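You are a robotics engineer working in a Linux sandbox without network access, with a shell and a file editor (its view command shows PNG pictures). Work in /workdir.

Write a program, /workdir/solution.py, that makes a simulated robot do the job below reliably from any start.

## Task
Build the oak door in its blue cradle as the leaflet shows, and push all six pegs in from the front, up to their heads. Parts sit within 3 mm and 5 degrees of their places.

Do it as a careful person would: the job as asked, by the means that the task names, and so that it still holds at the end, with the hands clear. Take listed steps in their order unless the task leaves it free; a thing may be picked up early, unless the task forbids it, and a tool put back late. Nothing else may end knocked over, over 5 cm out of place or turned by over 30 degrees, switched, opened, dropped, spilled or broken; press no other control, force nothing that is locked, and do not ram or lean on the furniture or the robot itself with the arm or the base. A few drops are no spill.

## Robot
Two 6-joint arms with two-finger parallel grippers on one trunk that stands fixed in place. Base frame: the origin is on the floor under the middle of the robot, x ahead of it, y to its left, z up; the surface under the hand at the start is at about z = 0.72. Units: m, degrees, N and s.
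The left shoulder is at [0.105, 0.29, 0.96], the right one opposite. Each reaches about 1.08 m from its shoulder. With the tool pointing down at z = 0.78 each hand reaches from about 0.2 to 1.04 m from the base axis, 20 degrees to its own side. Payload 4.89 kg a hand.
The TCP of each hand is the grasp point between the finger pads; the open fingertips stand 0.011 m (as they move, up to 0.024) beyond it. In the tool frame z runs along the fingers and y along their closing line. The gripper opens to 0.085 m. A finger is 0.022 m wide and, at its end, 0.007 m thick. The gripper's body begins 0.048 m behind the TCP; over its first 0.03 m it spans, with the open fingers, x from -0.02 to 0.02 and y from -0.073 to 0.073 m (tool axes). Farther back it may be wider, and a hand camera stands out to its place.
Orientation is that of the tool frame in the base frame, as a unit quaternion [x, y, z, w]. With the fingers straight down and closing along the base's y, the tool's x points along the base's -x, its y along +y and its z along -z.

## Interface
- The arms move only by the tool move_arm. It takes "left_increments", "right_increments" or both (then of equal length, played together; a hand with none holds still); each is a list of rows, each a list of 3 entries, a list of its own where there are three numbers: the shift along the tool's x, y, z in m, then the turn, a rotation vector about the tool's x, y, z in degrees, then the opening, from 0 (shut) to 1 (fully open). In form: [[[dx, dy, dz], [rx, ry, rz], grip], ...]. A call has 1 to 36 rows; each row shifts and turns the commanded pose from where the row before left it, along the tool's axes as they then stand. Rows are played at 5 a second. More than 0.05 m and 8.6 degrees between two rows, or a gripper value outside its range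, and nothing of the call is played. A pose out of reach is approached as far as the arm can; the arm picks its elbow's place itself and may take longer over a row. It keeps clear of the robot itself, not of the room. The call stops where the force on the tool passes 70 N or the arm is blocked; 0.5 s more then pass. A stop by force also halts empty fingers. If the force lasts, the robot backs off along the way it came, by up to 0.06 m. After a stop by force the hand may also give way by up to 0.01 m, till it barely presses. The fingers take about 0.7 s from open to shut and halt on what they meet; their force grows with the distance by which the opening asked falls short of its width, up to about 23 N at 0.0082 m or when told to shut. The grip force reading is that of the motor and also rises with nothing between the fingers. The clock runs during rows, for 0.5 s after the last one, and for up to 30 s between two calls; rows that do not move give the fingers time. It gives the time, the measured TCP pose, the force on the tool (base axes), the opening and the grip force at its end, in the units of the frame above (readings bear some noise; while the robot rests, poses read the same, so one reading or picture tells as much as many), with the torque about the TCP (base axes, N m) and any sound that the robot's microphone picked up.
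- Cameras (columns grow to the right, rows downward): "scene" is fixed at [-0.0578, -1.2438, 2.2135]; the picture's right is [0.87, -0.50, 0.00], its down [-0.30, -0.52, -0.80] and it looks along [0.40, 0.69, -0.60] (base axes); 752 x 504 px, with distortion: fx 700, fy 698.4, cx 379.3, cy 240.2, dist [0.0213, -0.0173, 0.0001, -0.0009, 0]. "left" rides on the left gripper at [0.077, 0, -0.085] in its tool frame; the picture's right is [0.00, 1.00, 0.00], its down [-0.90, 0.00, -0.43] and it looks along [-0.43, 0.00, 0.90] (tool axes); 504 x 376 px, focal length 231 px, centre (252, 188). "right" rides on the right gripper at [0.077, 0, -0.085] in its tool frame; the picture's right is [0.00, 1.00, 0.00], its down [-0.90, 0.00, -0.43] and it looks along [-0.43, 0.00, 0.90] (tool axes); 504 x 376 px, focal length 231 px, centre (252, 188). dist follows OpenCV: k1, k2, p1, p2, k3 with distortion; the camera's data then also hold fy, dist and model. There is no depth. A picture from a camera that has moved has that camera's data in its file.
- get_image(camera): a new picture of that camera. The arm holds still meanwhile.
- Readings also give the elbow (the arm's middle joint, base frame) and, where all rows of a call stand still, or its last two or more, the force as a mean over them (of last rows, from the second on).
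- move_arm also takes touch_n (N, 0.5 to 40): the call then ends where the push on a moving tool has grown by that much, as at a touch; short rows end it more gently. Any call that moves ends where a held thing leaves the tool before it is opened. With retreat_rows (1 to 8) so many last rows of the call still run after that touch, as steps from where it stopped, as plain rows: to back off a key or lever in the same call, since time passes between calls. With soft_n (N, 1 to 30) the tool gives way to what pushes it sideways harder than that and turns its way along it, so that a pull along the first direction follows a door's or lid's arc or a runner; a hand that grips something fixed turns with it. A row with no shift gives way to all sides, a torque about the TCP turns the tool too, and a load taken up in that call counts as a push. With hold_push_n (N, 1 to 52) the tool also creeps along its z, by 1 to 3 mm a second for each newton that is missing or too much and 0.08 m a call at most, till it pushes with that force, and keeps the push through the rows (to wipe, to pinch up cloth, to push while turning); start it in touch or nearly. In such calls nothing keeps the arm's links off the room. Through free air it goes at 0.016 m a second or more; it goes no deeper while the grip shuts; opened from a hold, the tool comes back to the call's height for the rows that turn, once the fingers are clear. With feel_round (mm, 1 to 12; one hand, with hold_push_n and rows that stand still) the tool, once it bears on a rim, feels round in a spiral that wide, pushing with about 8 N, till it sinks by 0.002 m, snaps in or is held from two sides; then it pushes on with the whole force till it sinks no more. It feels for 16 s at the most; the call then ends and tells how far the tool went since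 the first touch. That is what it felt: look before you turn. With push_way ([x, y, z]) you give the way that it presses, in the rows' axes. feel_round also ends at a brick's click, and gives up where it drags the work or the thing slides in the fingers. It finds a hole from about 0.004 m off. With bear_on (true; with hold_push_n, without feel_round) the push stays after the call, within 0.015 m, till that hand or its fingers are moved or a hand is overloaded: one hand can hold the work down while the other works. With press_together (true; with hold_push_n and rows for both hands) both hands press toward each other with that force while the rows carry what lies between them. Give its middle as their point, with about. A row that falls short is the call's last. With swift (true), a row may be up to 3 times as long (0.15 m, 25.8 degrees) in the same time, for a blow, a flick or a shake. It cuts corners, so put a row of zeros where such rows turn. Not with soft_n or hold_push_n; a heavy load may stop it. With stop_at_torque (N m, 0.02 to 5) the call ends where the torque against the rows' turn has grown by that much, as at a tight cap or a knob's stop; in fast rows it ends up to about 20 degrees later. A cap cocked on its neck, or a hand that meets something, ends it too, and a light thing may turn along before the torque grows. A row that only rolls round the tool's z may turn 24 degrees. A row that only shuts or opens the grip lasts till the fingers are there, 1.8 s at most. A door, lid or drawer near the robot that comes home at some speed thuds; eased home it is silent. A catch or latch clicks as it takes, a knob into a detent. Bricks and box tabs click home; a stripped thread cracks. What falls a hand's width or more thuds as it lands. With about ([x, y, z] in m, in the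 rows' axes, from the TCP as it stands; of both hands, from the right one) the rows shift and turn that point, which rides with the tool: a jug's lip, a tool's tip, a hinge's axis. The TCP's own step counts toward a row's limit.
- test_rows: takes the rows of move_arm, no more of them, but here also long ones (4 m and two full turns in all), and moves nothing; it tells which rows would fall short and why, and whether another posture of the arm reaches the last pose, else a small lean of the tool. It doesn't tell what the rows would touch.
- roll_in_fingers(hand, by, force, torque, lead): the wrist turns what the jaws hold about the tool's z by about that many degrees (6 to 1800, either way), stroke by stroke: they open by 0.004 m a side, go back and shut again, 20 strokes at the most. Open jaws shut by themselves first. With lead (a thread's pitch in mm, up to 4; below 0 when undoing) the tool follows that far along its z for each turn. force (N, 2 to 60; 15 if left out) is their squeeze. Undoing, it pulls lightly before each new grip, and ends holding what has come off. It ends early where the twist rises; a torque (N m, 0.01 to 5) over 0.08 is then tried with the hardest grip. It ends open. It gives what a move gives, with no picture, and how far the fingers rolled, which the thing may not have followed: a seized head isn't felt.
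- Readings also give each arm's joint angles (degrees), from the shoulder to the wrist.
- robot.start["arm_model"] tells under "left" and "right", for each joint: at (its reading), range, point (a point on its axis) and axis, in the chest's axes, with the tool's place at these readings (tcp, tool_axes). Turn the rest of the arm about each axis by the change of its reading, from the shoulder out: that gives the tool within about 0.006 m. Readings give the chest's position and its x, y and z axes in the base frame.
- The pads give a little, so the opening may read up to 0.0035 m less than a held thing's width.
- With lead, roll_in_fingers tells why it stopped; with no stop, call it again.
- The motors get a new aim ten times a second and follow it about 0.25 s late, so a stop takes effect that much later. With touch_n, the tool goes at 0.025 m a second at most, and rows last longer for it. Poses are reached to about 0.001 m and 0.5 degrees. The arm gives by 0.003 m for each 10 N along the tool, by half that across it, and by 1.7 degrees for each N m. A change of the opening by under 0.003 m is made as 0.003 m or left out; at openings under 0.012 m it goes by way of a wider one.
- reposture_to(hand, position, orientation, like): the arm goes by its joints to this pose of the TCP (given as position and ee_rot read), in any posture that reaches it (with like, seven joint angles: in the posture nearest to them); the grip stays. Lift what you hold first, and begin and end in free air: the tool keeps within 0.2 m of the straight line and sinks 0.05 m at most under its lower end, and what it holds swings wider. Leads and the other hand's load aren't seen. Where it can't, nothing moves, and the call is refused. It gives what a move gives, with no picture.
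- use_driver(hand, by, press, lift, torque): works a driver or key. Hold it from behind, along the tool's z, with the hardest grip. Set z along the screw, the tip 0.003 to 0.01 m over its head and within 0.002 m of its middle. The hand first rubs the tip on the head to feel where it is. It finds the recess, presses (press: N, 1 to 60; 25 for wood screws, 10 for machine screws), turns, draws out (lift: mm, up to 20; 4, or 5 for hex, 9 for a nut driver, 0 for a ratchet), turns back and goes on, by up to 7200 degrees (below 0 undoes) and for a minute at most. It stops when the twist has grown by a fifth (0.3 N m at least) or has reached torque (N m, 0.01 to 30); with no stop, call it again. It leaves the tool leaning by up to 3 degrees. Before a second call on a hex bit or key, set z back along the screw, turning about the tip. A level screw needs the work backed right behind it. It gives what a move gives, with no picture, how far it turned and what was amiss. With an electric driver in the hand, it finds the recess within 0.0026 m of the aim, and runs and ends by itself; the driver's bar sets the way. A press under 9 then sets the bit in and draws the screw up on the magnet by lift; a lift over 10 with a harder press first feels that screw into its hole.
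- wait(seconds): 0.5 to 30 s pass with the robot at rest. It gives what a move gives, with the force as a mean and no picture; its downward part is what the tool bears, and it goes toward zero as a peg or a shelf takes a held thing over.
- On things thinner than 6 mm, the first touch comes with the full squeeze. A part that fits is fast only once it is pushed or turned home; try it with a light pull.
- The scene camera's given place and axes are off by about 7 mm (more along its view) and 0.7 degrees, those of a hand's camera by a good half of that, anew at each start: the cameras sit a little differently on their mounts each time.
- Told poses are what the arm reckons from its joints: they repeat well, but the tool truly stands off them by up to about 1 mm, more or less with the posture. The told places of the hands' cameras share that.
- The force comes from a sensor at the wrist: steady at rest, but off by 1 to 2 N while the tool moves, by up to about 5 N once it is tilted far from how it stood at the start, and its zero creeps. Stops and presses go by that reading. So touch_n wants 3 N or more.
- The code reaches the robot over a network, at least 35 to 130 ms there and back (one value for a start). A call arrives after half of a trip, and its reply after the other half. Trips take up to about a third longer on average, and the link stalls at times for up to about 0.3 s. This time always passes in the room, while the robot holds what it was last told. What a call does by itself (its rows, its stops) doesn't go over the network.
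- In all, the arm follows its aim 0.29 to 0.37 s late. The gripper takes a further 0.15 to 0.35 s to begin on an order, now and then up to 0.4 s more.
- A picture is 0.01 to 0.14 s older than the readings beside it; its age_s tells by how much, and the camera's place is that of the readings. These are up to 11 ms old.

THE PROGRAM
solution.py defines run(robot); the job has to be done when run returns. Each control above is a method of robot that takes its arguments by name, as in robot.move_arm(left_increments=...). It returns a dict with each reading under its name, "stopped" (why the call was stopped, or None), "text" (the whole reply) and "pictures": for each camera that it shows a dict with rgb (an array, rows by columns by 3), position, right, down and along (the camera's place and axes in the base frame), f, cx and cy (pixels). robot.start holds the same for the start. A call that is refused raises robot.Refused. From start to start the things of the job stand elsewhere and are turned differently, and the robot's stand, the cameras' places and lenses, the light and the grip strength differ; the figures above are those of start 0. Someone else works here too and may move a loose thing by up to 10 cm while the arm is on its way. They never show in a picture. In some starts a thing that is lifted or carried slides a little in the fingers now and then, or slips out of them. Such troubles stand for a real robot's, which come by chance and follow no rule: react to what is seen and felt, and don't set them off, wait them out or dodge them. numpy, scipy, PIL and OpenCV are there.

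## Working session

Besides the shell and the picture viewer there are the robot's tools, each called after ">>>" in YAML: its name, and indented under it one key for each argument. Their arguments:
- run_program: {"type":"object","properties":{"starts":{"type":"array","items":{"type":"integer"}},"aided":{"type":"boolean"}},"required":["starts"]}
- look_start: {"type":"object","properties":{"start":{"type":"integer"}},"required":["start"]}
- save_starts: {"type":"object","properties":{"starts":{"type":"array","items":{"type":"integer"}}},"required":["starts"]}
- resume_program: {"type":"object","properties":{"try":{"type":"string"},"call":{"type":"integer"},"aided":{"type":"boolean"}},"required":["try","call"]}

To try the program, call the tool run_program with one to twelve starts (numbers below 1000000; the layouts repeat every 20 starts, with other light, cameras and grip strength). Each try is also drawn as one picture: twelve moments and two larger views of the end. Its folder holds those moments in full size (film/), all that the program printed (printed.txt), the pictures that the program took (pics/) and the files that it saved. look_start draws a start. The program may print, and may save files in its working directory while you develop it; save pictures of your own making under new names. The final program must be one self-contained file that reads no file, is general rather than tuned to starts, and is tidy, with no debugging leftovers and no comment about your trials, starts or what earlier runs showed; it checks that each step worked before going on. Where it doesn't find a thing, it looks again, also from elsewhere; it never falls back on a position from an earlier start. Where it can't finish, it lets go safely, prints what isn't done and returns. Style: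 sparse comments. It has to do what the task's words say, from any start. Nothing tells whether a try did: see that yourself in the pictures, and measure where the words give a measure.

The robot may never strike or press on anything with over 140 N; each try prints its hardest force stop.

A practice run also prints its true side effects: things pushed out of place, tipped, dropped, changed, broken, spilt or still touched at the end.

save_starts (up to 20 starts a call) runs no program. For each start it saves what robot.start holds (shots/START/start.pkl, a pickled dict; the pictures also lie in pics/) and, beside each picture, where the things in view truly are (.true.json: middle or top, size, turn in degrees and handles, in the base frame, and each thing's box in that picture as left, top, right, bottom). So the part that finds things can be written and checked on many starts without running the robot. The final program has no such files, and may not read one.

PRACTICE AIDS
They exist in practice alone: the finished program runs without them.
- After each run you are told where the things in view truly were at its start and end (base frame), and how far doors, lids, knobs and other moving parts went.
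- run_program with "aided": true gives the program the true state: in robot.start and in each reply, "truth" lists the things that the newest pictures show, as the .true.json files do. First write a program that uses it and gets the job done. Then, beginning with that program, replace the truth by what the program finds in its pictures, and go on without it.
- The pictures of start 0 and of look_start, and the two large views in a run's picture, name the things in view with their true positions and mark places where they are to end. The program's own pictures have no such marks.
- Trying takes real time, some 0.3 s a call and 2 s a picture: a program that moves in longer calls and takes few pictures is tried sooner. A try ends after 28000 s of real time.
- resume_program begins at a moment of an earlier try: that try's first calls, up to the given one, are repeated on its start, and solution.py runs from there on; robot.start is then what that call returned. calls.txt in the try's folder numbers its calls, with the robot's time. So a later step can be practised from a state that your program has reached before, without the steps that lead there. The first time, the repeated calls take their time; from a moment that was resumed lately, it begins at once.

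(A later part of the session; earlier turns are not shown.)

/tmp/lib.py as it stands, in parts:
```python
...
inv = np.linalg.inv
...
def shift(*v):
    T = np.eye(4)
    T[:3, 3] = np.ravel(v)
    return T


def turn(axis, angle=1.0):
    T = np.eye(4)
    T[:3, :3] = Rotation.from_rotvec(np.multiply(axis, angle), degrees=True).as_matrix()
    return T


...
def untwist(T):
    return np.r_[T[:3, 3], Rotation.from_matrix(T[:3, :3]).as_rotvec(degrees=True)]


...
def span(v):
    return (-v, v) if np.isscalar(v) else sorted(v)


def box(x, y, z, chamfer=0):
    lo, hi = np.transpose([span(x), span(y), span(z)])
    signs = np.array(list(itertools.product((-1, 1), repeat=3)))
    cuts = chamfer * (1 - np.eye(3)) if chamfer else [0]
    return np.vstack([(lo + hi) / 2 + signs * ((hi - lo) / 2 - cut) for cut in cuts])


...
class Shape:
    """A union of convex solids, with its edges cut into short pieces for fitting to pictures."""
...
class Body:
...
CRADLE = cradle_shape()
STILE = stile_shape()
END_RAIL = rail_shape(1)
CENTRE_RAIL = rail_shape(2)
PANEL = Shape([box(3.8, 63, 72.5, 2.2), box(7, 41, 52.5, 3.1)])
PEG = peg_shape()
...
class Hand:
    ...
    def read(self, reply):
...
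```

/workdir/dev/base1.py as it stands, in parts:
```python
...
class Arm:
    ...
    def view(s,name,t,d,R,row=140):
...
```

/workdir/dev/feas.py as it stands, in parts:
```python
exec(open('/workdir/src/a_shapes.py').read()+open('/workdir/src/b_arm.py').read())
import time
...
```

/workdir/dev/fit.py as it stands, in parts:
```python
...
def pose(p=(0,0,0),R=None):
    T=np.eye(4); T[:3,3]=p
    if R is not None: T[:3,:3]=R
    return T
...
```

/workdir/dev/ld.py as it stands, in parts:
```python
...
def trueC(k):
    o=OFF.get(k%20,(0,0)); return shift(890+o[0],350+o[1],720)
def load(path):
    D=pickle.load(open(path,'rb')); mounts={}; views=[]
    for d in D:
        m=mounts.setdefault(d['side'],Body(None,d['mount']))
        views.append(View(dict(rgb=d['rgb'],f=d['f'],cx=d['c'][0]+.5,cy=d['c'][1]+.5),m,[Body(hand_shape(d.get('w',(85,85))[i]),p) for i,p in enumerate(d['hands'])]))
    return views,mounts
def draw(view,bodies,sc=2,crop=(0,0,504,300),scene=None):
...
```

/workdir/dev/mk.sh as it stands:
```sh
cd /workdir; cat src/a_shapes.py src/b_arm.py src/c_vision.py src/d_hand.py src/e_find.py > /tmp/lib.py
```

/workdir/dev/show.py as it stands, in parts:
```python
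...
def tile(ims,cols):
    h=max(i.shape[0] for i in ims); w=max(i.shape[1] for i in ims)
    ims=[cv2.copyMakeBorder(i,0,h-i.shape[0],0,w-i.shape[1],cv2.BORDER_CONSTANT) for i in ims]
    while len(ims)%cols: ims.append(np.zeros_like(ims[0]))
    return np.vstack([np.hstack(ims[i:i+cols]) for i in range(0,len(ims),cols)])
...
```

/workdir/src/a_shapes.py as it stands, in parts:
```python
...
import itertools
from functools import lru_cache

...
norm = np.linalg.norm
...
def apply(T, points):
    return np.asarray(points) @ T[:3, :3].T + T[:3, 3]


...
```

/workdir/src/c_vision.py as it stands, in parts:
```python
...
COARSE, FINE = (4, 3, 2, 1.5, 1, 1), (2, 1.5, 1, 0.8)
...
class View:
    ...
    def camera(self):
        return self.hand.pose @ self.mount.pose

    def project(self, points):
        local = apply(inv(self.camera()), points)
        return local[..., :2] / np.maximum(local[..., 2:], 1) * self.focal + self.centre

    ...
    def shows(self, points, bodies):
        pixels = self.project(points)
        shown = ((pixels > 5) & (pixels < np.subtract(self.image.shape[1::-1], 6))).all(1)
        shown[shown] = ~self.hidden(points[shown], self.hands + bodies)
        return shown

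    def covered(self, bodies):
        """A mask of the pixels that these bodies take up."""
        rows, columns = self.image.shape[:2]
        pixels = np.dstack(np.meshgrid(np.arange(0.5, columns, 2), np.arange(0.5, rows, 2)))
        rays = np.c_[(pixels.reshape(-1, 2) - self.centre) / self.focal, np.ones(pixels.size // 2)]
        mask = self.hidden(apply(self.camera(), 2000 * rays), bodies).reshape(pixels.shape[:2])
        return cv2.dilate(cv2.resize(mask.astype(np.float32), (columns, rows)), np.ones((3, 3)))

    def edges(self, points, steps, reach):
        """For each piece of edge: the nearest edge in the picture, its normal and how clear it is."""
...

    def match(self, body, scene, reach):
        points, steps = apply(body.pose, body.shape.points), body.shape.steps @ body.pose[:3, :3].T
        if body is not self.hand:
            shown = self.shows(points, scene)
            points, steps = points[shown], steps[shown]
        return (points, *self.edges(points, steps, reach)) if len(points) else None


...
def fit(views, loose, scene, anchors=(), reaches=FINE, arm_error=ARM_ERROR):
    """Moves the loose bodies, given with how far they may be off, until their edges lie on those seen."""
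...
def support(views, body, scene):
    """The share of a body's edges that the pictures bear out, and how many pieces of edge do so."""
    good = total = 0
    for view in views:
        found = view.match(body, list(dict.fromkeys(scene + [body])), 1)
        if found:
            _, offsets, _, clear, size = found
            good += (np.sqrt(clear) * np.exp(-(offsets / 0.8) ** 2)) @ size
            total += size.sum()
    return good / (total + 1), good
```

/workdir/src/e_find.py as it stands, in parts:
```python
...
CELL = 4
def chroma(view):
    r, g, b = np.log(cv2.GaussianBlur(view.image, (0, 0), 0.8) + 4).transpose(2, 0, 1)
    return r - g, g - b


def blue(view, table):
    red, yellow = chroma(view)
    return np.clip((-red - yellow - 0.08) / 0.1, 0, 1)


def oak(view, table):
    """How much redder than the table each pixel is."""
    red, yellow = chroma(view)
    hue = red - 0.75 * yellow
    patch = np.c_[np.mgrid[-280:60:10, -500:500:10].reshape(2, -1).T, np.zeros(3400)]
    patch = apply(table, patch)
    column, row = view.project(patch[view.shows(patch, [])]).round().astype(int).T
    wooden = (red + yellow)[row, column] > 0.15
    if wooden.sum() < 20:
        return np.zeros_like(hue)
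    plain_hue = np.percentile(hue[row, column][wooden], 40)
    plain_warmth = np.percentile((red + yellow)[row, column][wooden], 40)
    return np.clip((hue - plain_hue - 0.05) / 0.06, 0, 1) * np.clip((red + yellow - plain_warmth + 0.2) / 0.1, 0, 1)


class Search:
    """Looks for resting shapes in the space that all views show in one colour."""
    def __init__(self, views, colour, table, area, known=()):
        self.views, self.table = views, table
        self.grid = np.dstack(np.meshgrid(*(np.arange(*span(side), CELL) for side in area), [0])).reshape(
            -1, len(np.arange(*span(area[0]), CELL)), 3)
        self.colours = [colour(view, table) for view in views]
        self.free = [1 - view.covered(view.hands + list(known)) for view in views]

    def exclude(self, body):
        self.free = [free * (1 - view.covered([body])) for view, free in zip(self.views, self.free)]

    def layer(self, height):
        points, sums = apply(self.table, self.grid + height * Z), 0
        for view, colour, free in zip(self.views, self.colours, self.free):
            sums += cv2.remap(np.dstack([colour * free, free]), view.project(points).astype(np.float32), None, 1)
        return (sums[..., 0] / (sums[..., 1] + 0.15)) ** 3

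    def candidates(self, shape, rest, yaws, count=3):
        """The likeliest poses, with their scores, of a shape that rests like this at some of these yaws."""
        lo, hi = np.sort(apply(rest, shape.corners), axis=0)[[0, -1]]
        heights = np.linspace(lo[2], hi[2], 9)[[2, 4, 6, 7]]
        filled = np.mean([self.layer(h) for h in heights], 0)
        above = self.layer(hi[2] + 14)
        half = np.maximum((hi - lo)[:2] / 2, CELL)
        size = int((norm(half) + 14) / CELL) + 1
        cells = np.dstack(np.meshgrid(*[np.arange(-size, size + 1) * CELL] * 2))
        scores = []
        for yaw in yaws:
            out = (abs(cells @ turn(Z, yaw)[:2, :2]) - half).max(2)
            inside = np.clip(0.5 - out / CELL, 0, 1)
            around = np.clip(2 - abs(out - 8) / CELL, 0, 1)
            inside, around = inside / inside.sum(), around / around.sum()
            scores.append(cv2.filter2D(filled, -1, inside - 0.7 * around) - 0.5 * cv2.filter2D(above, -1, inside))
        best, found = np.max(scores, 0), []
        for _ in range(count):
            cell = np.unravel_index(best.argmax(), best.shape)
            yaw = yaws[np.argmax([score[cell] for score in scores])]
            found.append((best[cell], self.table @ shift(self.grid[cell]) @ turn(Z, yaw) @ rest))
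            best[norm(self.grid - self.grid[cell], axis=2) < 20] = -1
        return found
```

```bash
cd /workdir && sed -i 's/(hue - plain_hue - 0.05) \/ 0.06/(hue - plain_hue - 0.02) \/ 0.045/; s/cv2.GaussianBlur(view.image, (0, 0), 0.8)/cv2.GaussianBlur(view.image, (0, 0), 1.0)/' src/e_find.py && sh dev/mk.sh && cat > dev/t4.py <<'E'
exec(open('/workdir/dev/ld.py').read())
ims=[]
for k in (0,4,2,12,3,14,5,13,1):
    views,m=load(sorted(glob.glob(f'/workdir/runs/*_start{k}/survey.pkl'))[-1]); t=time.time()
    s,C=Search(views,blue,shift(0,0,720),((450,1150),800)).candidates(Shape([box(45,215,(0,14))]),np.eye(4),np.arange(-90,90,3),1)[0]
    cr=Body(CRADLE,C); e0=untwist(inv(trueC(k))@C); m0={s:b.pose for s,b in m.items()}
    fit(views,{cr:(10,10,2,.05,.05,3),m[0]:(4,.4),m[1]:(4,.4)},[],reaches=(8,6)+COARSE)
    print(k,round(float(s),2),e0,untwist(inv(trueC(k))@cr.pose),[untwist(inv(m0[s])@m[s].pose) for s in m],np.round(support(views,cr,[]),2),round(time.time()-t,1))
    S=Search(views,oak,cr.pose,((-320,120),(-500,450)),[cr])
    row=[S.layer(z) for z in (20,33,100)]
    ims.append(np.vstack([cv2.flip(r.T,-1) for r in row]))
    if k in (2,12):
        for v in views[2::3]:
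            mk=np.dstack([blue(v,trueC(k)),v.covered(v.hands)*.4,oak(v,trueC(k))])*255
            globals().setdefault('B',[]).extend([cv2.rotate(x.astype(np.uint8)[:290],cv2.ROTATE_180) for x in (v.image[:,:,::-1],mk)])
cv2.imwrite('/workdir/v/a.png',cv2.resize((255*tile(ims,5)).astype(np.uint8),None,fx=1.4,fy=1.4))
cv2.imwrite('/workdir/v/b.png',cv2.resize(tile(B,4),None,fx=.8,fy=.8,interpolation=cv2.INTER_AREA))
E
python3 dev/t4.py
```

```text
0 0.36 [ 0. -2.  0.  0.  0.  0.] [ 1.81 -0.83 -2.42  0.03  0.03 -0.07] [array([ 0.8 ,  3.5 , -3.71,  0.47,  0.88,  0.15]), array([ 1.68,  1.85,  0.02, -0.18, -0.42,  0.11])] [   0.67 1052.96] 1.7
4 0.4 [4. 2. 0. 0. 0. 0.] [ 1.8  -0.72 -2.51  0.01  0.03  0.09] [array([-0.29,  0.45,  2.17,  0.49,  0.21, -0.13]), array([ 0.21,  1.74,  0.54,  0.41, -0.4 , -0.28])] [  0.58 905.93] 1.7
2 0.36 [6. 4. 0. 0. 0. 0.] [ 0.22  0.89  0.89  0.    0.03 -0.23] [array([-1.44,  0.84, -1.47,  0.9 ,  0.29,  0.22]), array([ 2.43,  0.64, -2.11,  0.3 , -0.72, -0.04])] [   0.68 1207.53] 1.7
12 0.36 [0. 2. 0. 0. 0. 0.] [-0.09 -0.79 -0.51  0.03  0.02  0.01] [array([ 2.86,  1.12, -0.95, -0.11, -0.25,  0.07]), array([ 0.47, -4.71, 13.62, -0.31, -0.11,  0.23])] [   0.62 1022.4 ] 1.7
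3 0.35 [4. 2. 0. 0. 0. 0.] [ 0.76  0.83 -0.82 -0.02  0.04  0.02] [array([-2.56,  0.65, -0.11,  0.05,  0.1 , -0.32]), array([-0.49,  1.12,  4.03,  0.12, -0.2 , -0.38])] [  0.55 957.73] 1.7
14 0.33 [ 4. -2.  0.  0.  0.  0.] [ 0.52 -0.47  0.65  0.    0.03 -0.03] [array([ 1.18,  1.1 , -3.4 , -0.24,  0.14,  0.18]), array([-0.43,  0.21,  0.46, -0.22,  0.03,  0.26])] [   0.64 1104.63] 1.7
5 0.36 [-2.  0.  0.  0.  0.  0.] [ 0.71 -2.09 -4.24  0.08  0.01 -0.36] [array([-0.17,  2.52, -4.11,  0.68,  0.29,  0.16]), array([-1.65, -3.65, 10.14, -0.7 , -0.67,  0.34])] [   0.75 1362.05] 1.8
13 0.37 [8. 2. 0. 0. 0. 0.] [ 0.64  0.6  -0.31 -0.01  0.04 -0.  ] [array([ 2.73,  1.03,  1.64,  0.43, -0.47, -0.16]), array([ 1.29,  0.63, -1.63,  0.5 , -0.05, -0.31])] [   0.63 1049.58] 1.8
1 0.37 [2. 4. 0. 0. 0. 0.] [ 1.13  1.37 -2.23 -0.03  0.04  0.13] [array([-0.4 ,  4.27, -3.29,  0.16,  0.39,  0.08]), array([ 0.83,  4.12, -0.65,  0.67, -0.42, -0.2 ])] [  0.58 991.65] 2.0
```

View /workdir/v/a.png

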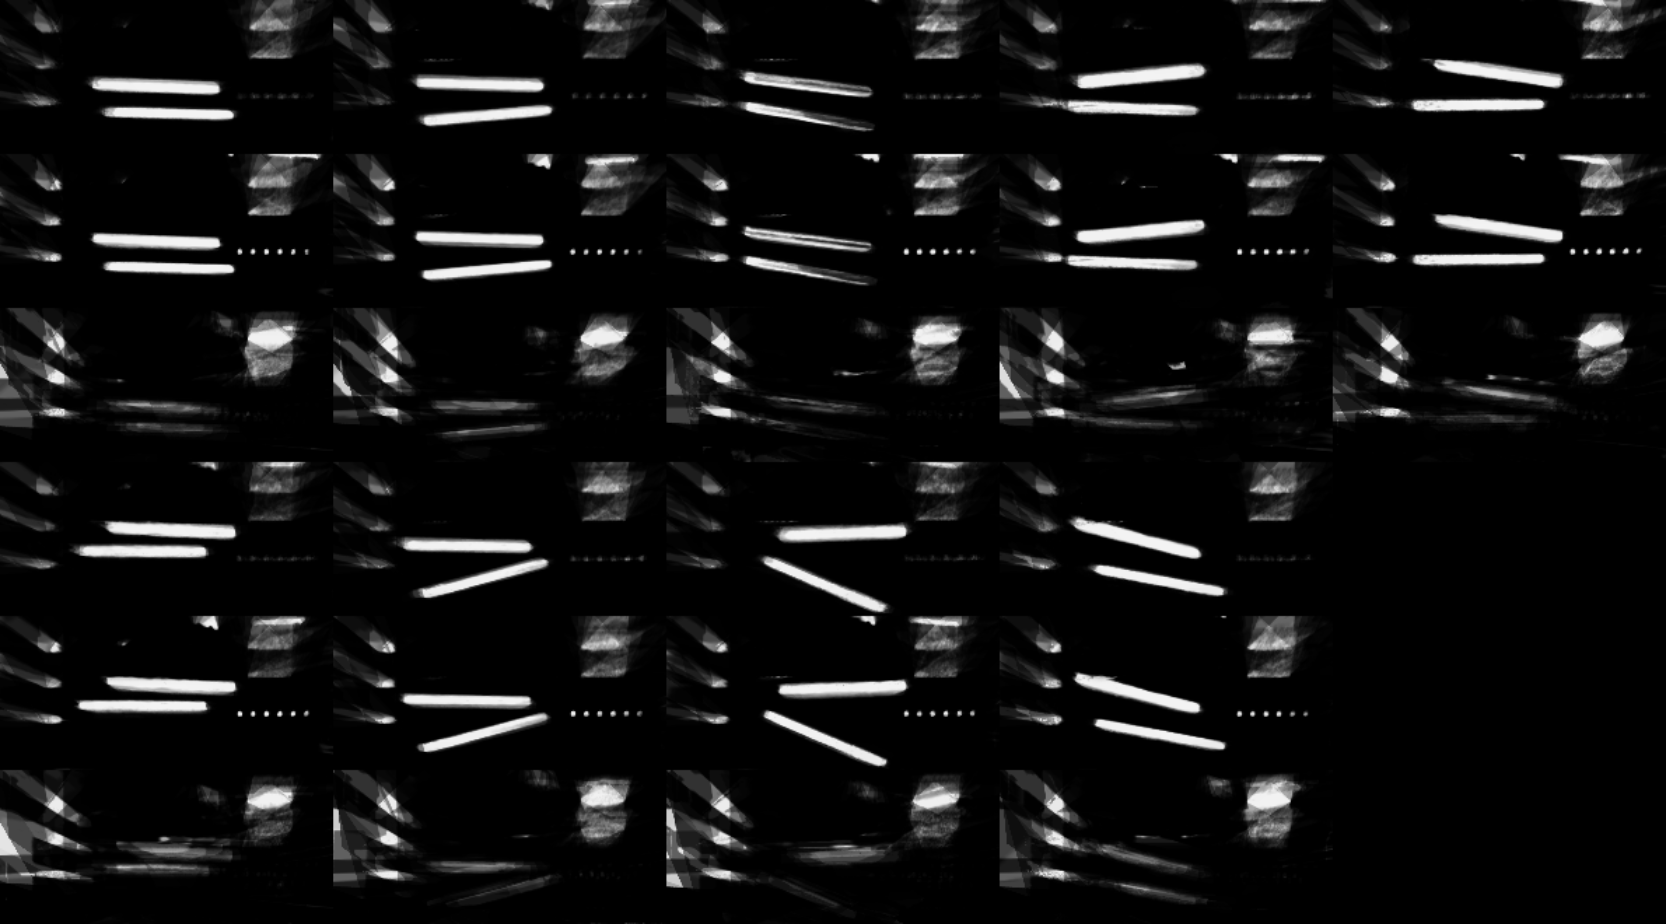

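View /workdir/v/b.png

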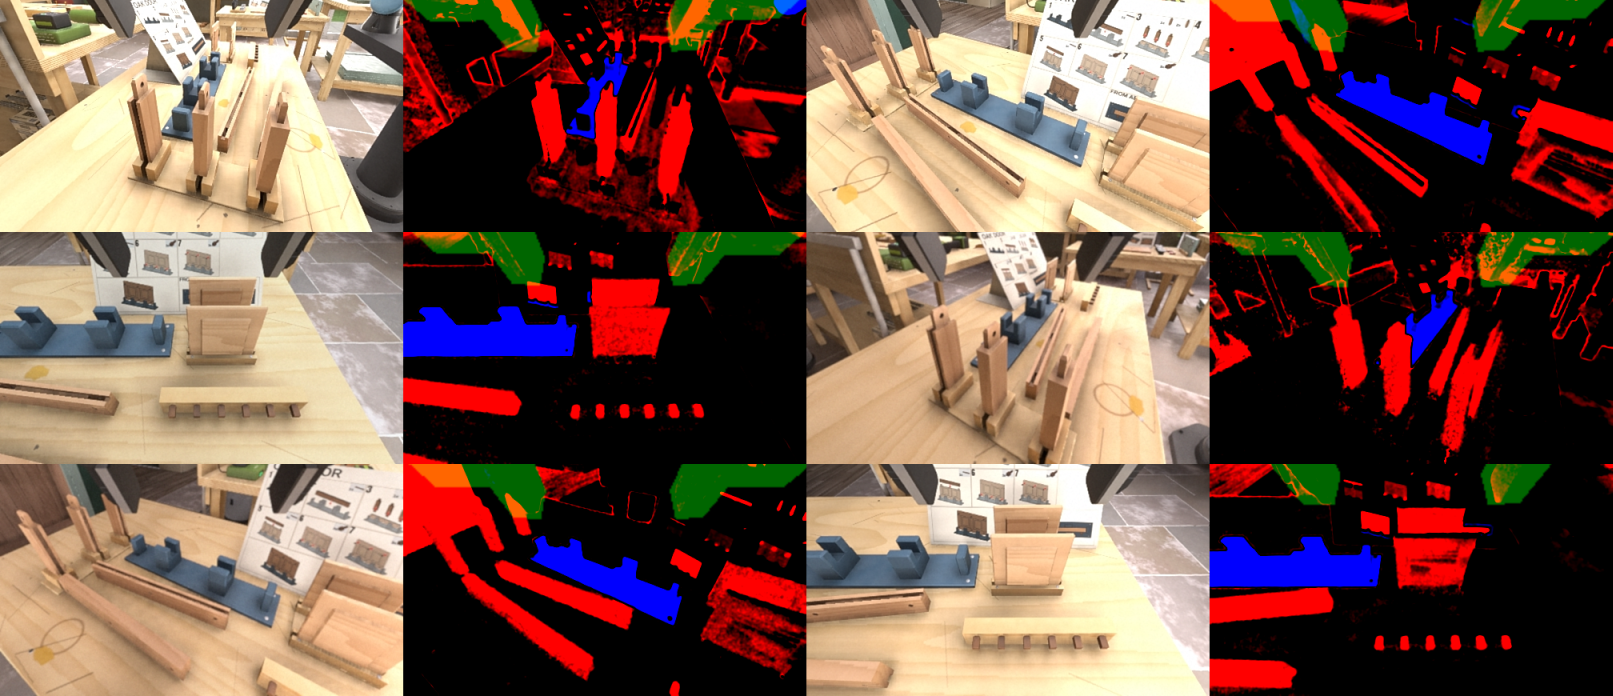

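```bash
cd /workdir && cat > dev/t5.py <<'E'
exec(open('/workdir/dev/ld.py').read())
ims=[]
for k in (5,0,12):
    views,m=load(sorted(glob.glob(f'/workdir/runs/*_start{k}/survey.pkl'))[-1]); t=time.time()
    cr=Body(CRADLE,trueC(k)); m0={s:b.pose for s,b in m.items()}
    fit(views,{cr:(.1,.01),m[0]:(4,.4),m[1]:(4,.4)},[],reaches=(8,6)+COARSE+FINE)
    print(k,[untwist(inv(m0[s])@m[s].pose) for s in m],np.round(support(views,cr,[]),2))
    for v in (views[4],views[8]):
        ims+=[draw(v,[v.hand],6,(110,200,190,300)),draw(v,[v.hand],6,(315,200,395,300))]
cv2.imwrite('/workdir/v/a.png',cv2.resize(tile(ims,4),None,fx=.75,fy=.75,interpolation=cv2.INTER_AREA))
E
python3 dev/t5.py
```

```text
5 [array([-1.15,  4.18, -8.04,  0.62,  0.58, -0.15]), array([-2.38, -2.79,  7.51, -1.05, -0.39,  0.14])] [   0.73 1316.91]
0 [array([ 0.59,  5.66, -7.38,  0.67,  0.94,  0.02]), array([ 1.2 ,  1.68, -0.03, -0.31, -0.2 ,  0.03])] [   0.67 1050.81]
12 [array([ 2.74,  1.01, -1.01, -0.17, -0.18,  0.05]), array([ 0.38, -4.73, 13.54, -0.37, -0.03,  0.27])] [   0.61 1008.54]
```

View /workdir/v/a.png

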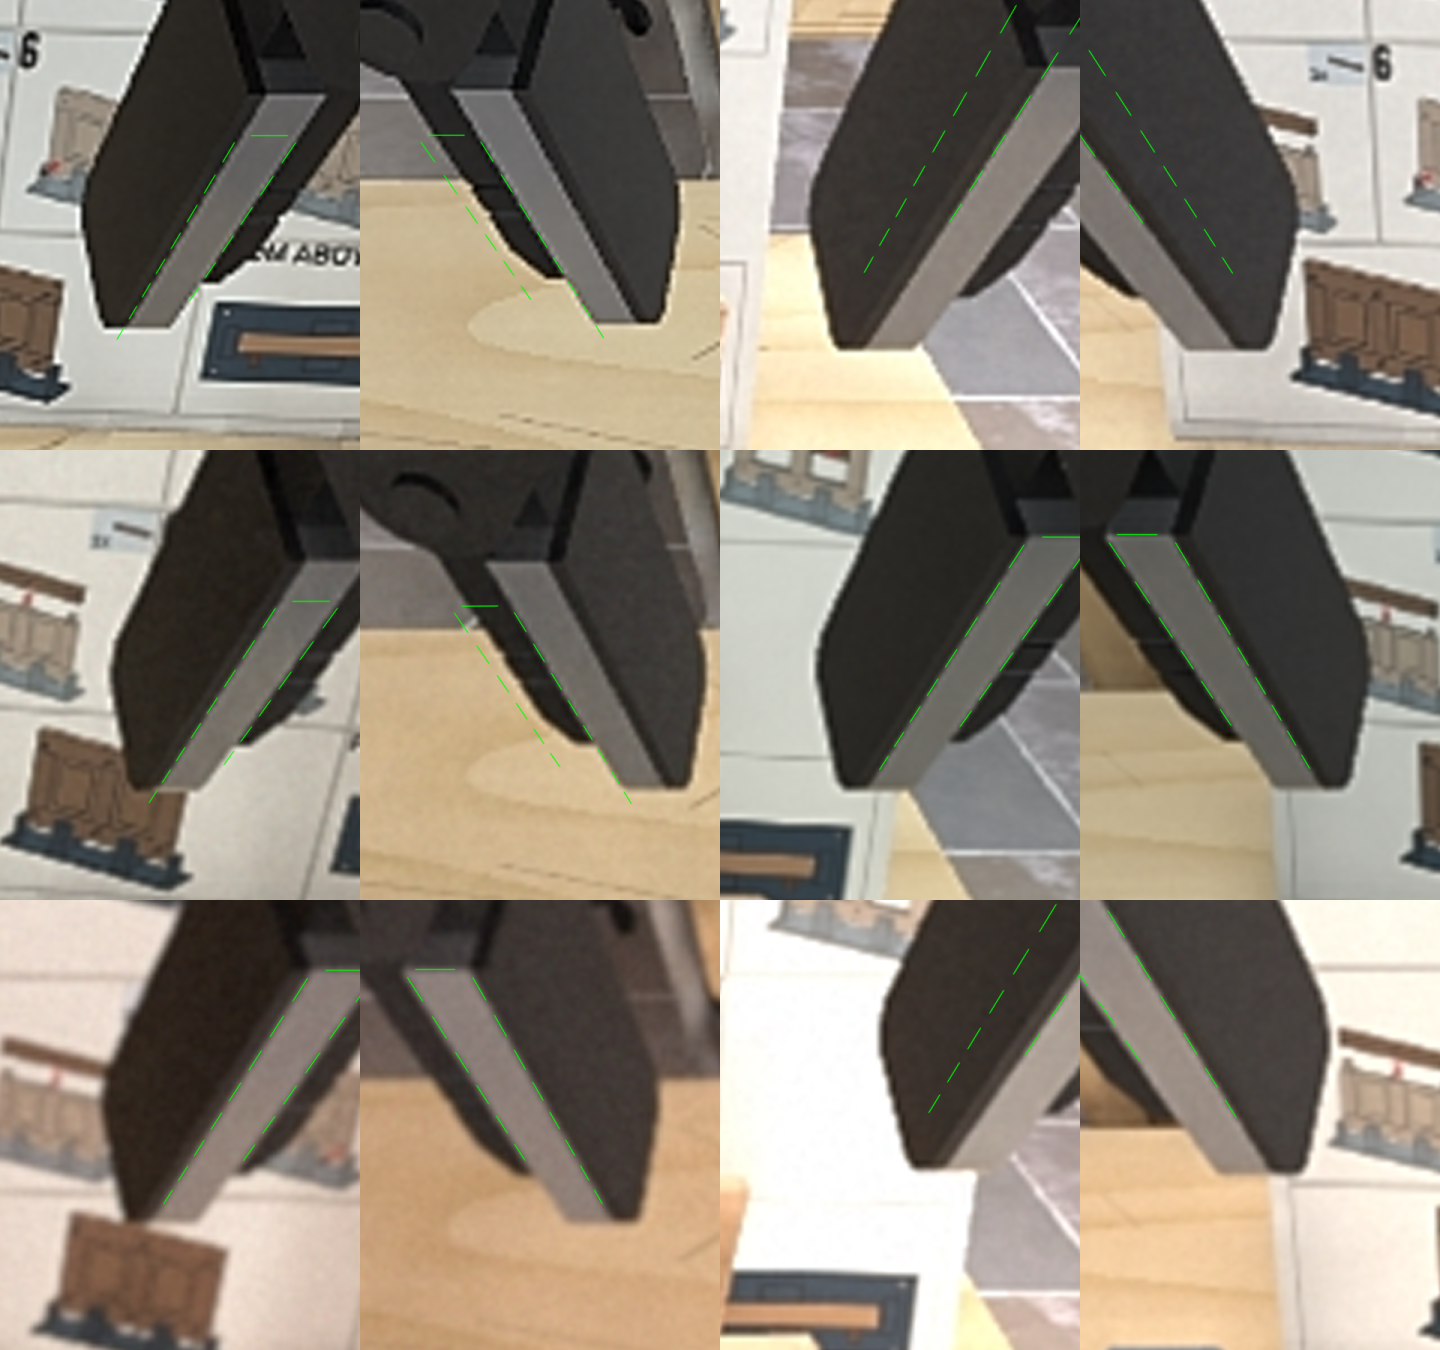

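```bash
cd /workdir && python3 - <<'E'
s=open('/workdir/src/c_vision.py').read()
s=s.replace('''    def match(self, body, scene, reach):
        points, steps = apply(body.pose, body.shape.points), body.shape.steps @ body.pose[:3, :3].T
        if body is not self.hand:
            shown = self.shows(points, scene)
            points, steps = points[shown], steps[shown]
        return (points, *self.edges(points, steps, reach)) if len(points) else None
''','''    def outline(self, body, scene):
        points, steps = apply(body.pose, body.shape.points), body.shape.steps @ body.pose[:3, :3].T
        shown = slice(None) if body is self.hand else self.shows(points, list(dict.fromkeys([body] + scene)))
        return points[shown], steps[shown]

    def match(self, body, scene, reach):
        points, steps = self.outline(body, scene)
        return (points, *self.edges(points, steps, reach)) if len(points) else None

    @cached_property
    def grain(self):
        """The direction of the picture's edges as a doubled angle, weighted by how clear they are."""
        smooth = np.log(cv2.GaussianBlur(self.image, (0, 0), 0.7) + 20)
        across, down = (cv2.Sobel(smooth, -1, *way) / 8 for way in ((1, 0), (0, 1)))
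        field = np.dstack([(down ** 2 - across ** 2).sum(2), (-2 * across * down).sum(2)])
        return cv2.GaussianBlur(field / (norm(field, axis=2, keepdims=True) + 0.002), (0, 0), 0.7)

    def sweep(self, body, scene, offsets):
        """How well a body's edges agree with the picture at each of many offsets, and the most they could."""
        points, steps = self.outline(body, scene)
        if not len(points):
            return np.zeros(len(offsets)), 0
        along = (self.project(points + steps / 2) - self.project(points - steps / 2)) @ (1, 1j) + 1e-6
        size = np.minimum(abs(along), 8)
        wanted = size * (along / abs(along)) ** 2
        seen = cv2.remap(self.grain, self.project(points + offsets[:, None]).astype(np.float32), None, 1)
        return seen[..., 0] @ wanted.real + seen[..., 1] @ wanted.imag, size.sum()


def lattice(reach, step):
    return np.stack(np.meshgrid(*(np.arange(-(r // step), r // step + 1) * step for r in reach)), -1).reshape(-1, 3)


def snap(views, body, scene, reach, step=2):
    """Shifts a body to where its edges agree best with the pictures, and tells how well they do."""
    offsets = lattice(reach, step)
    scores, most = map(sum, zip(*(view.sweep(body, scene, offsets) for view in views)))
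    body.pose = shift(offsets[scores.argmax()]) @ body.pose
    return scores.max() / (most + 40)


def align_mount(views):
    """Shifts a camera on its mount until the finger pads show where they are."""
    offsets = lattice((9, 9, 15), 0.8)
    scores = sum(view.sweep(view.hand, [], offsets @ view.camera()[:3, :3].T)[0] for view in views)
    views[0].mount.pose = views[0].mount.pose @ shift(-offsets[scores.argmax()])
''')
s=s.replace("found = view.match(body, list(dict.fromkeys(scene + [body])), 1)","found = view.match(body, scene, 1)")
open('/workdir/src/c_vision.py','w').write(s)
s=open('/workdir/src/a_shapes.py').read()
s=s.replace("from functools import lru_cache","from functools import cached_property, lru_cache")
open('/workdir/src/a_shapes.py','w').write(s)
E
sh dev/mk.sh; cat > dev/t5.py <<'E'
exec(open('/workdir/dev/ld.py').read())
ims=[]
for k in (0,4,2,12,3,14,5,13,1):
    views,m=load(sorted(glob.glob(f'/workdir/runs/*_start{k}/survey.pkl'))[-1]); t=time.time()
    m0={s:b.pose for s,b in m.items()}
    for s in m: align_mount([v for v in views if v.mount is m[s]])
    a=[untwist(inv(m0[s])@m[s].pose)[:3] for s in m]
    s,C=Search(views,blue,shift(0,0,720),((450,1150),800)).candidates(Shape([box(45,215,(0,14))]),np.eye(4),np.arange(-90,90,3),1)[0]
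    cr=Body(CRADLE,C); sc=snap(views,cr,[],(14,14,0))
    fit(views,{cr:(10,10,2,.05,.05,3),m[0]:(4,.4),m[1]:(4,.4)},[],reaches=COARSE+FINE)
    print(k,round(sc,2),untwist(inv(trueC(k))@cr.pose),*a,*[untwist(inv(m0[s])@m[s].pose) for s in m],np.round(support(views,cr,[])[0],2),round(time.time()-t,1))
    for v in (views[4],views[8]):
        ims+=[draw(v,[v.hand],3,(90,200,190,300)),draw(v,[v.hand],3,(315,200,415,300))]
cv2.imwrite('/workdir/v/a.png',cv2.resize(tile(ims,8),None,fx=.75,fy=.75,interpolation=cv2.INTER_AREA))
E
python3 dev/t5.py
```

```text
0 0.51 [ 0.26 -0.06 -0.26  0.01  0.02 -0.04] [ 4.8  0.8 -8. ] [ 0.8  2.4 -0.8] [ 3.88  1.02 -7.9   0.13  0.58 -0.07] [ 1.27  1.7  -0.01 -0.3  -0.23  0.06] 0.69 2.1
4 0.55 [ 0.32  0.45 -0.51  0.    0.02  0.04] [ 0.  -3.2 -3.2] [0.  0.8 0.8] [-0.27 -2.71 -3.28  0.06  0.22 -0.1 ] [-0.31  1.51  0.55  0.26 -0.17 -0.37] 0.6 2.1
2 0.58 [-0.12 -0.05 -0.52  0.01  0.03 -0.06] [-1.6 -6.4 -0.8] [-4.  -0.8  0. ] [-1.73 -5.68 -1.14  0.23  0.23  0.02] [-3.7  -0.45  0.35  0.34 -0.15  0.04] 0.71 2.4
12 0.57 [ 0.25  0.34 -0.29  0.01  0.02 -0.01] [ 2.4  1.6 -1.6] [ 2.4 -0.8 14.4] [ 2.68  1.01 -0.99 -0.16 -0.15  0.06] [ 3.01 -0.96 14.7  -0.   -0.22  0.2 ] 0.62 2.3
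3 0.58 [ 0.36  0.11 -0.32 -0.01  0.03 -0.06] [-2.4  0.8 -0.8] [-2.4 -0.8  1.6] [-2.32  0.6  -0.13  0.02 -0.   -0.27] [-2.27 -0.53  1.5  -0.08 -0.08 -0.25] 0.55 2.3
14 0.53 [ 0.47 -0.49  0.62 -0.    0.03 -0.02] [ 1.6  1.6 -4. ] [-0.8  0.8  0. ] [ 1.19  1.11 -3.41 -0.24  0.13  0.19] [-0.43  0.21  0.46 -0.22  0.03  0.25] 0.63 2.3
5 0.59 [ 0.69 -0.16 -0.18  0.01  0.02 -0.05] [ 2.4 -0.8 -8. ] [-3.2  4.8  9.6] [ 2.07 -0.66 -8.25 -0.01  0.23 -0.24] [-2.19  4.49  9.81 -0.24 -0.37  0.12] 0.77 2.2
13 0.52 [ 0.19 -0.12  0.17 -0.    0.04 -0.04] [2.4 0.8 0.8] [ 0.  -1.6 -4. ] [ 2.95  0.99  1.64  0.4  -0.57 -0.12] [-0.44 -0.96 -4.53  0.33  0.02 -0.22] 0.64 2.2
1 0.54 [ 0.22 -0.3  -1.02 -0.01  0.03  0.01] [ 0.   4.  -3.2] [-2.4  0.8 -4.8] [ 0.14  4.15 -3.38  0.1   0.15  0.18] [-1.77  1.92 -4.87  0.47 -0.32  0.01] 0.59 2.1
```

```bash
cd /workdir && python3 - <<'E'
s=open('/workdir/src/c_vision.py').read()
s=s.replace("lattice((9, 9, 15), 0.8)","lattice((11, 11, 20), 1.0)")
s=s.replace('''def align_mount(views):''','''def evidence(views, body, scene):
    """Grows with each edge that the pictures show and shrinks with each that they don't."""
    score, most = map(sum, zip(*(view.sweep(body, scene, np.zeros((1, 3))) for view in views)))
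    return score[0] - 0.2 * most


def align_mount(views):''')
open('/workdir/src/c_vision.py','w').write(s)
s=open('/workdir/src/e_find.py').read()
s=s.replace('''        self.views, self.table = views, table
        self.grid = np.dstack(np.meshgrid(*(np.arange(*span(side), CELL) for side in area), [0])).reshape(
            -1, len(np.arange(*span(area[0]), CELL)), 3)
''','''        self.views, self.table, self.known = views, table, list(known)
        self.grid = np.stack(np.meshgrid(*(np.arange(*span(side), CELL) for side in area), 0), -1)[:, :, 0]
''')
s=s.replace("view.covered(view.hands + list(known))","view.covered(view.hands + self.known)")
s=s.replace('''    def exclude(self, body):
''','''    def exclude(self, body):
        self.known.append(body)
''')
s=s.replace("return (sums[..., 0] / (sums[..., 1] + 0.15)) ** 3","return (sums[..., 0] / (sums[..., 1] + 0.4)) ** 3")
s=s.replace('''        best, found = np.max(scores, 0), []
        for _ in range(count):
            cell = np.unravel_index(best.argmax(), best.shape)
            yaw = yaws[np.argmax([score[cell] for score in scores])]
            found.append((best[cell], self.table @ shift(self.grid[cell]) @ turn(Z, yaw) @ rest))
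            best[norm(self.grid - self.grid[cell], axis=2) < 20] = -1
        return found
''','''        best, found = np.max(scores, 0), []
        while len(found) < count and best.max() > 0.03:
            cell = np.unravel_index(best.argmax(), best.shape)
            yaw = yaws[np.argmax([score[cell] for score in scores])]
            found.append((best[cell], self.table @ shift(self.grid[cell]) @ turn(Z, yaw) @ rest))
            best[norm(self.grid - self.grid[cell], axis=2) < 25] = -1
        return found

    def find(self, variants, yaws, reach=14, count=5):
        """The best match among variants (shape, resting pose) that all take up the same space, or None."""
        shape, rest = variants[0]
        trials = []
        for filled, pose in self.candidates(shape, rest, yaws, count):
            body = Body(shape, pose)
            trials.append((snap(self.views, body, self.known, (reach, reach, 0)) + 0.2 * filled, body))
        if not trials:
            return None
        body = max(trials, key=lambda trial: trial[0])[1]
        fit(self.views, {body: (4, 4, 4, 1, 1, 2)}, self.known, reaches=COARSE[1:], arm_error=(0.1, 0.02))
        body = max((Body(other, body.pose @ inv(rest) @ pose) for other, pose in variants),
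                   key=lambda variant: evidence(self.views, variant, self.known))
        self.dbg=[round(float(t[0]),2) for t in trials],[round(evidence(self.views, Body(o, body.pose @ inv(rest) @ pose), self.known)) for o,pose in variants]
        return body
''')
open('/workdir/src/e_find.py','w').write(s)
E
sh dev/mk.sh; cat > dev/t6.py <<'E'
exec(open('/workdir/dev/ld.py').read())
NM={STILE:'stile',END_RAIL:'end',CENTRE_RAIL:'centre',PANEL:'panel',PEG:'peg'}
for k in map(int,sys.argv[1:]):
    views,m=load(sorted(glob.glob(f'/workdir/runs/*_start{k}/survey.pkl'))[-1]); t=time.time()
    for s in m: align_mount([v for v in views if v.mount is m[s]])
    s,C=Search(views,blue,shift(0,0,720),((450,1150),800)).candidates(Shape([box(45,215,(0,14))]),np.eye(4),np.arange(-90,90,3),1)[0]
    cr=Body(CRADLE,C); sc=snap(views,cr,[],(14,14,0))
    fit(views,{cr:(10,10,2,.05,.05,3),m[0]:(4,.4),m[1]:(4,.4)},[],reaches=COARSE+FINE)
    S=Search(views,oak,cr.pose,((-320,80),(-500,420)),[cr]); print('==',k)
    R=shift(0,0,103)
    for n,var,yaws,reach in [(2,[(PANEL,shift(0,0,78.5))],[0],24),(3,[(END_RAIL,R),(END_RAIL,R@turn(Z,180)),(CENTRE_RAIL,R)],[0],24),(2,[(STILE,shift(0,0,22.5)),(STILE,shift(0,0,22.5)@turn(Y,180))],np.arange(-90,90,2),8),(6,[(PEG,shift(0,0,33)@turn(Y,-4))],[0],14)]:
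        for i in range(n):
            b=S.find(var,yaws,reach); S.exclude(b)
            print(' ',NM[b.shape],untwist(inv(trueC(k))@b.pose).round(1),round(support(views,b,S.known)[0],2),*(S.dbg if len(sys.argv)<4 else S.dbg[1:]))
    print(round(time.time()-t,1))
E
python3 dev/t6.py 0 12
```

```text
== 0
  panel [  30.2 -320.2   78.6   -0.     0.1   -0. ] 0.45 [0.44, 0.34, 0.4, 0.25, 0.26] [1001]
  panel [ -49.8 -320.4   79.4   -0.3   -0.4   -0.2] 0.56 [0.55, 0.38, 0.26, 0.27, 0.27] [2243]
  end [-79.8 289.8 103.4  -0.   -0.1  -0.6] 0.72 [0.67, 0.67, 0.65, 0.62, 0.53] [1406, 763, 1348]
  centre [ 20.2 289.8 103.4  -0.    0.   -0.5] 0.76 [0.69, 0.66, 0.54, 0.64, 0.43] [1221, 873, 1351]
  end [-179.8  289.9  103.3   -0.     0.    -0.2] 0.7 [0.66, 0.54, 0.43, 0.17, 0.16] [1438, 692, 1341]
  stile [-129.6    4.2   22.4   -0.    -0.1   -2.3] 0.77 [0.45, 0.78, 0.42, 0.42, 0.38] [5028, 2224]
  stile [-207.1  -32.9   22.6    2.3  179.9    0. ] 0.79 [0.45, 0.42, 0.42, 0.38, 0.4] [2906, 2365]
  peg [-149.2 -235.1   32.8   -0.    -4.1    0.2] 0.43 [0.16, 0.16, 0.2, 0.16, 0.15] [-21]
  peg [-149.6 -425.4   33.2    0.1   -4.     0.2] 0.42 [0.16, 0.16, 0.16, 0.15, 0.19] [0]
  peg [-149.4 -311.2   32.8   -0.1   -4.1    0.2] 0.4 [0.16, 0.16, 0.16, 0.15, 0.03] [-67]
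  peg [-149.5 -387.4   33.2    0.    -4.    -0. ] 0.38 [0.16, 0.15, 0.16, 0.05, 0.06] [-52]
  peg [-149.2 -349.3   32.8   -0.    -4.     0.5] 0.39 [0.16, 0.15, 0.06, 0.07] [-60]
  peg [-149.3 -273.2   32.6   -0.2   -4.     0.2] 0.41 [0.15, 0.06] [-95]
8.1
== 12
  panel [  30.7 -319.9   78.5    0.1   -0.2    0.2] 0.42 [0.46, 0.44, 0.43, 0.27, 0.28] [1302]
  panel [-195.4  190.4   78.1    0.2    0.1   -1.1] 0.22 [0.27, 0.28, 0.3, 0.24, 0.25] [460]
  end [-180.2  290.2  104.    -0.1    0.3   -0.2] 0.6 [0.6, 0.61, 0.66, 0.53, 0.55] [1132, 754, 1036]
  centre [ 20.2 290.6 104.2   0.1  -0.1  -0.7] 0.58 [0.6, 0.61, 0.55, 0.49, 0.54] [1140, 771, 1267]
  end [-80.  290.1 104.    0.1  -0.1  -1.1] 0.6 [0.61, 0.55, 0.49, 0.19, 0.28] [1361, 694, 1296]
  stile [-101.7   46.5   22.8    0.1   -0.4    5.7] 0.75 [0.82, 0.74, 0.75, 0.33, 0.34] [5148, 2519]
  stile [-194.    45.8   22.9    2.9  179.9    0.2] 0.5 [0.33, 0.34, 0.3, 0.31, 0.3] [1128, 695]
  peg [-149.2 -235.1   32.7    0.1   -4.     0.2] 0.4 [0.22, 0.16, 0.15, 0.16, 0.06] [-16]
  peg [-148.7 -273.    32.8   -0.    -4.2    0.1] 0.36 [0.16, 0.15, 0.16, 0.06, 0.05] [-76]
  peg [-148.8 -311.3   32.7    0.1   -4.2    0.2] 0.38 [0.16, 0.15, 0.06, 0.05, 0.04] [-68]
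  peg [-148.9 -349.3   32.7    0.1   -4.     0.3] 0.36 [0.15, 0.06, 0.04, 0.1, -0.05] [-83]
  peg [-148.8 -387.5   32.8   -0.    -4.    -0.3] 0.39 [0.06, 0.1, -0.05, 0.13, 0.02] [-42]
  peg [-149.4 -425.5   32.8   -0.1   -4.    -0.2] 0.38 [0.1, -0.05, 0.16, 0.02, 0.04] [-25]
7.5
```

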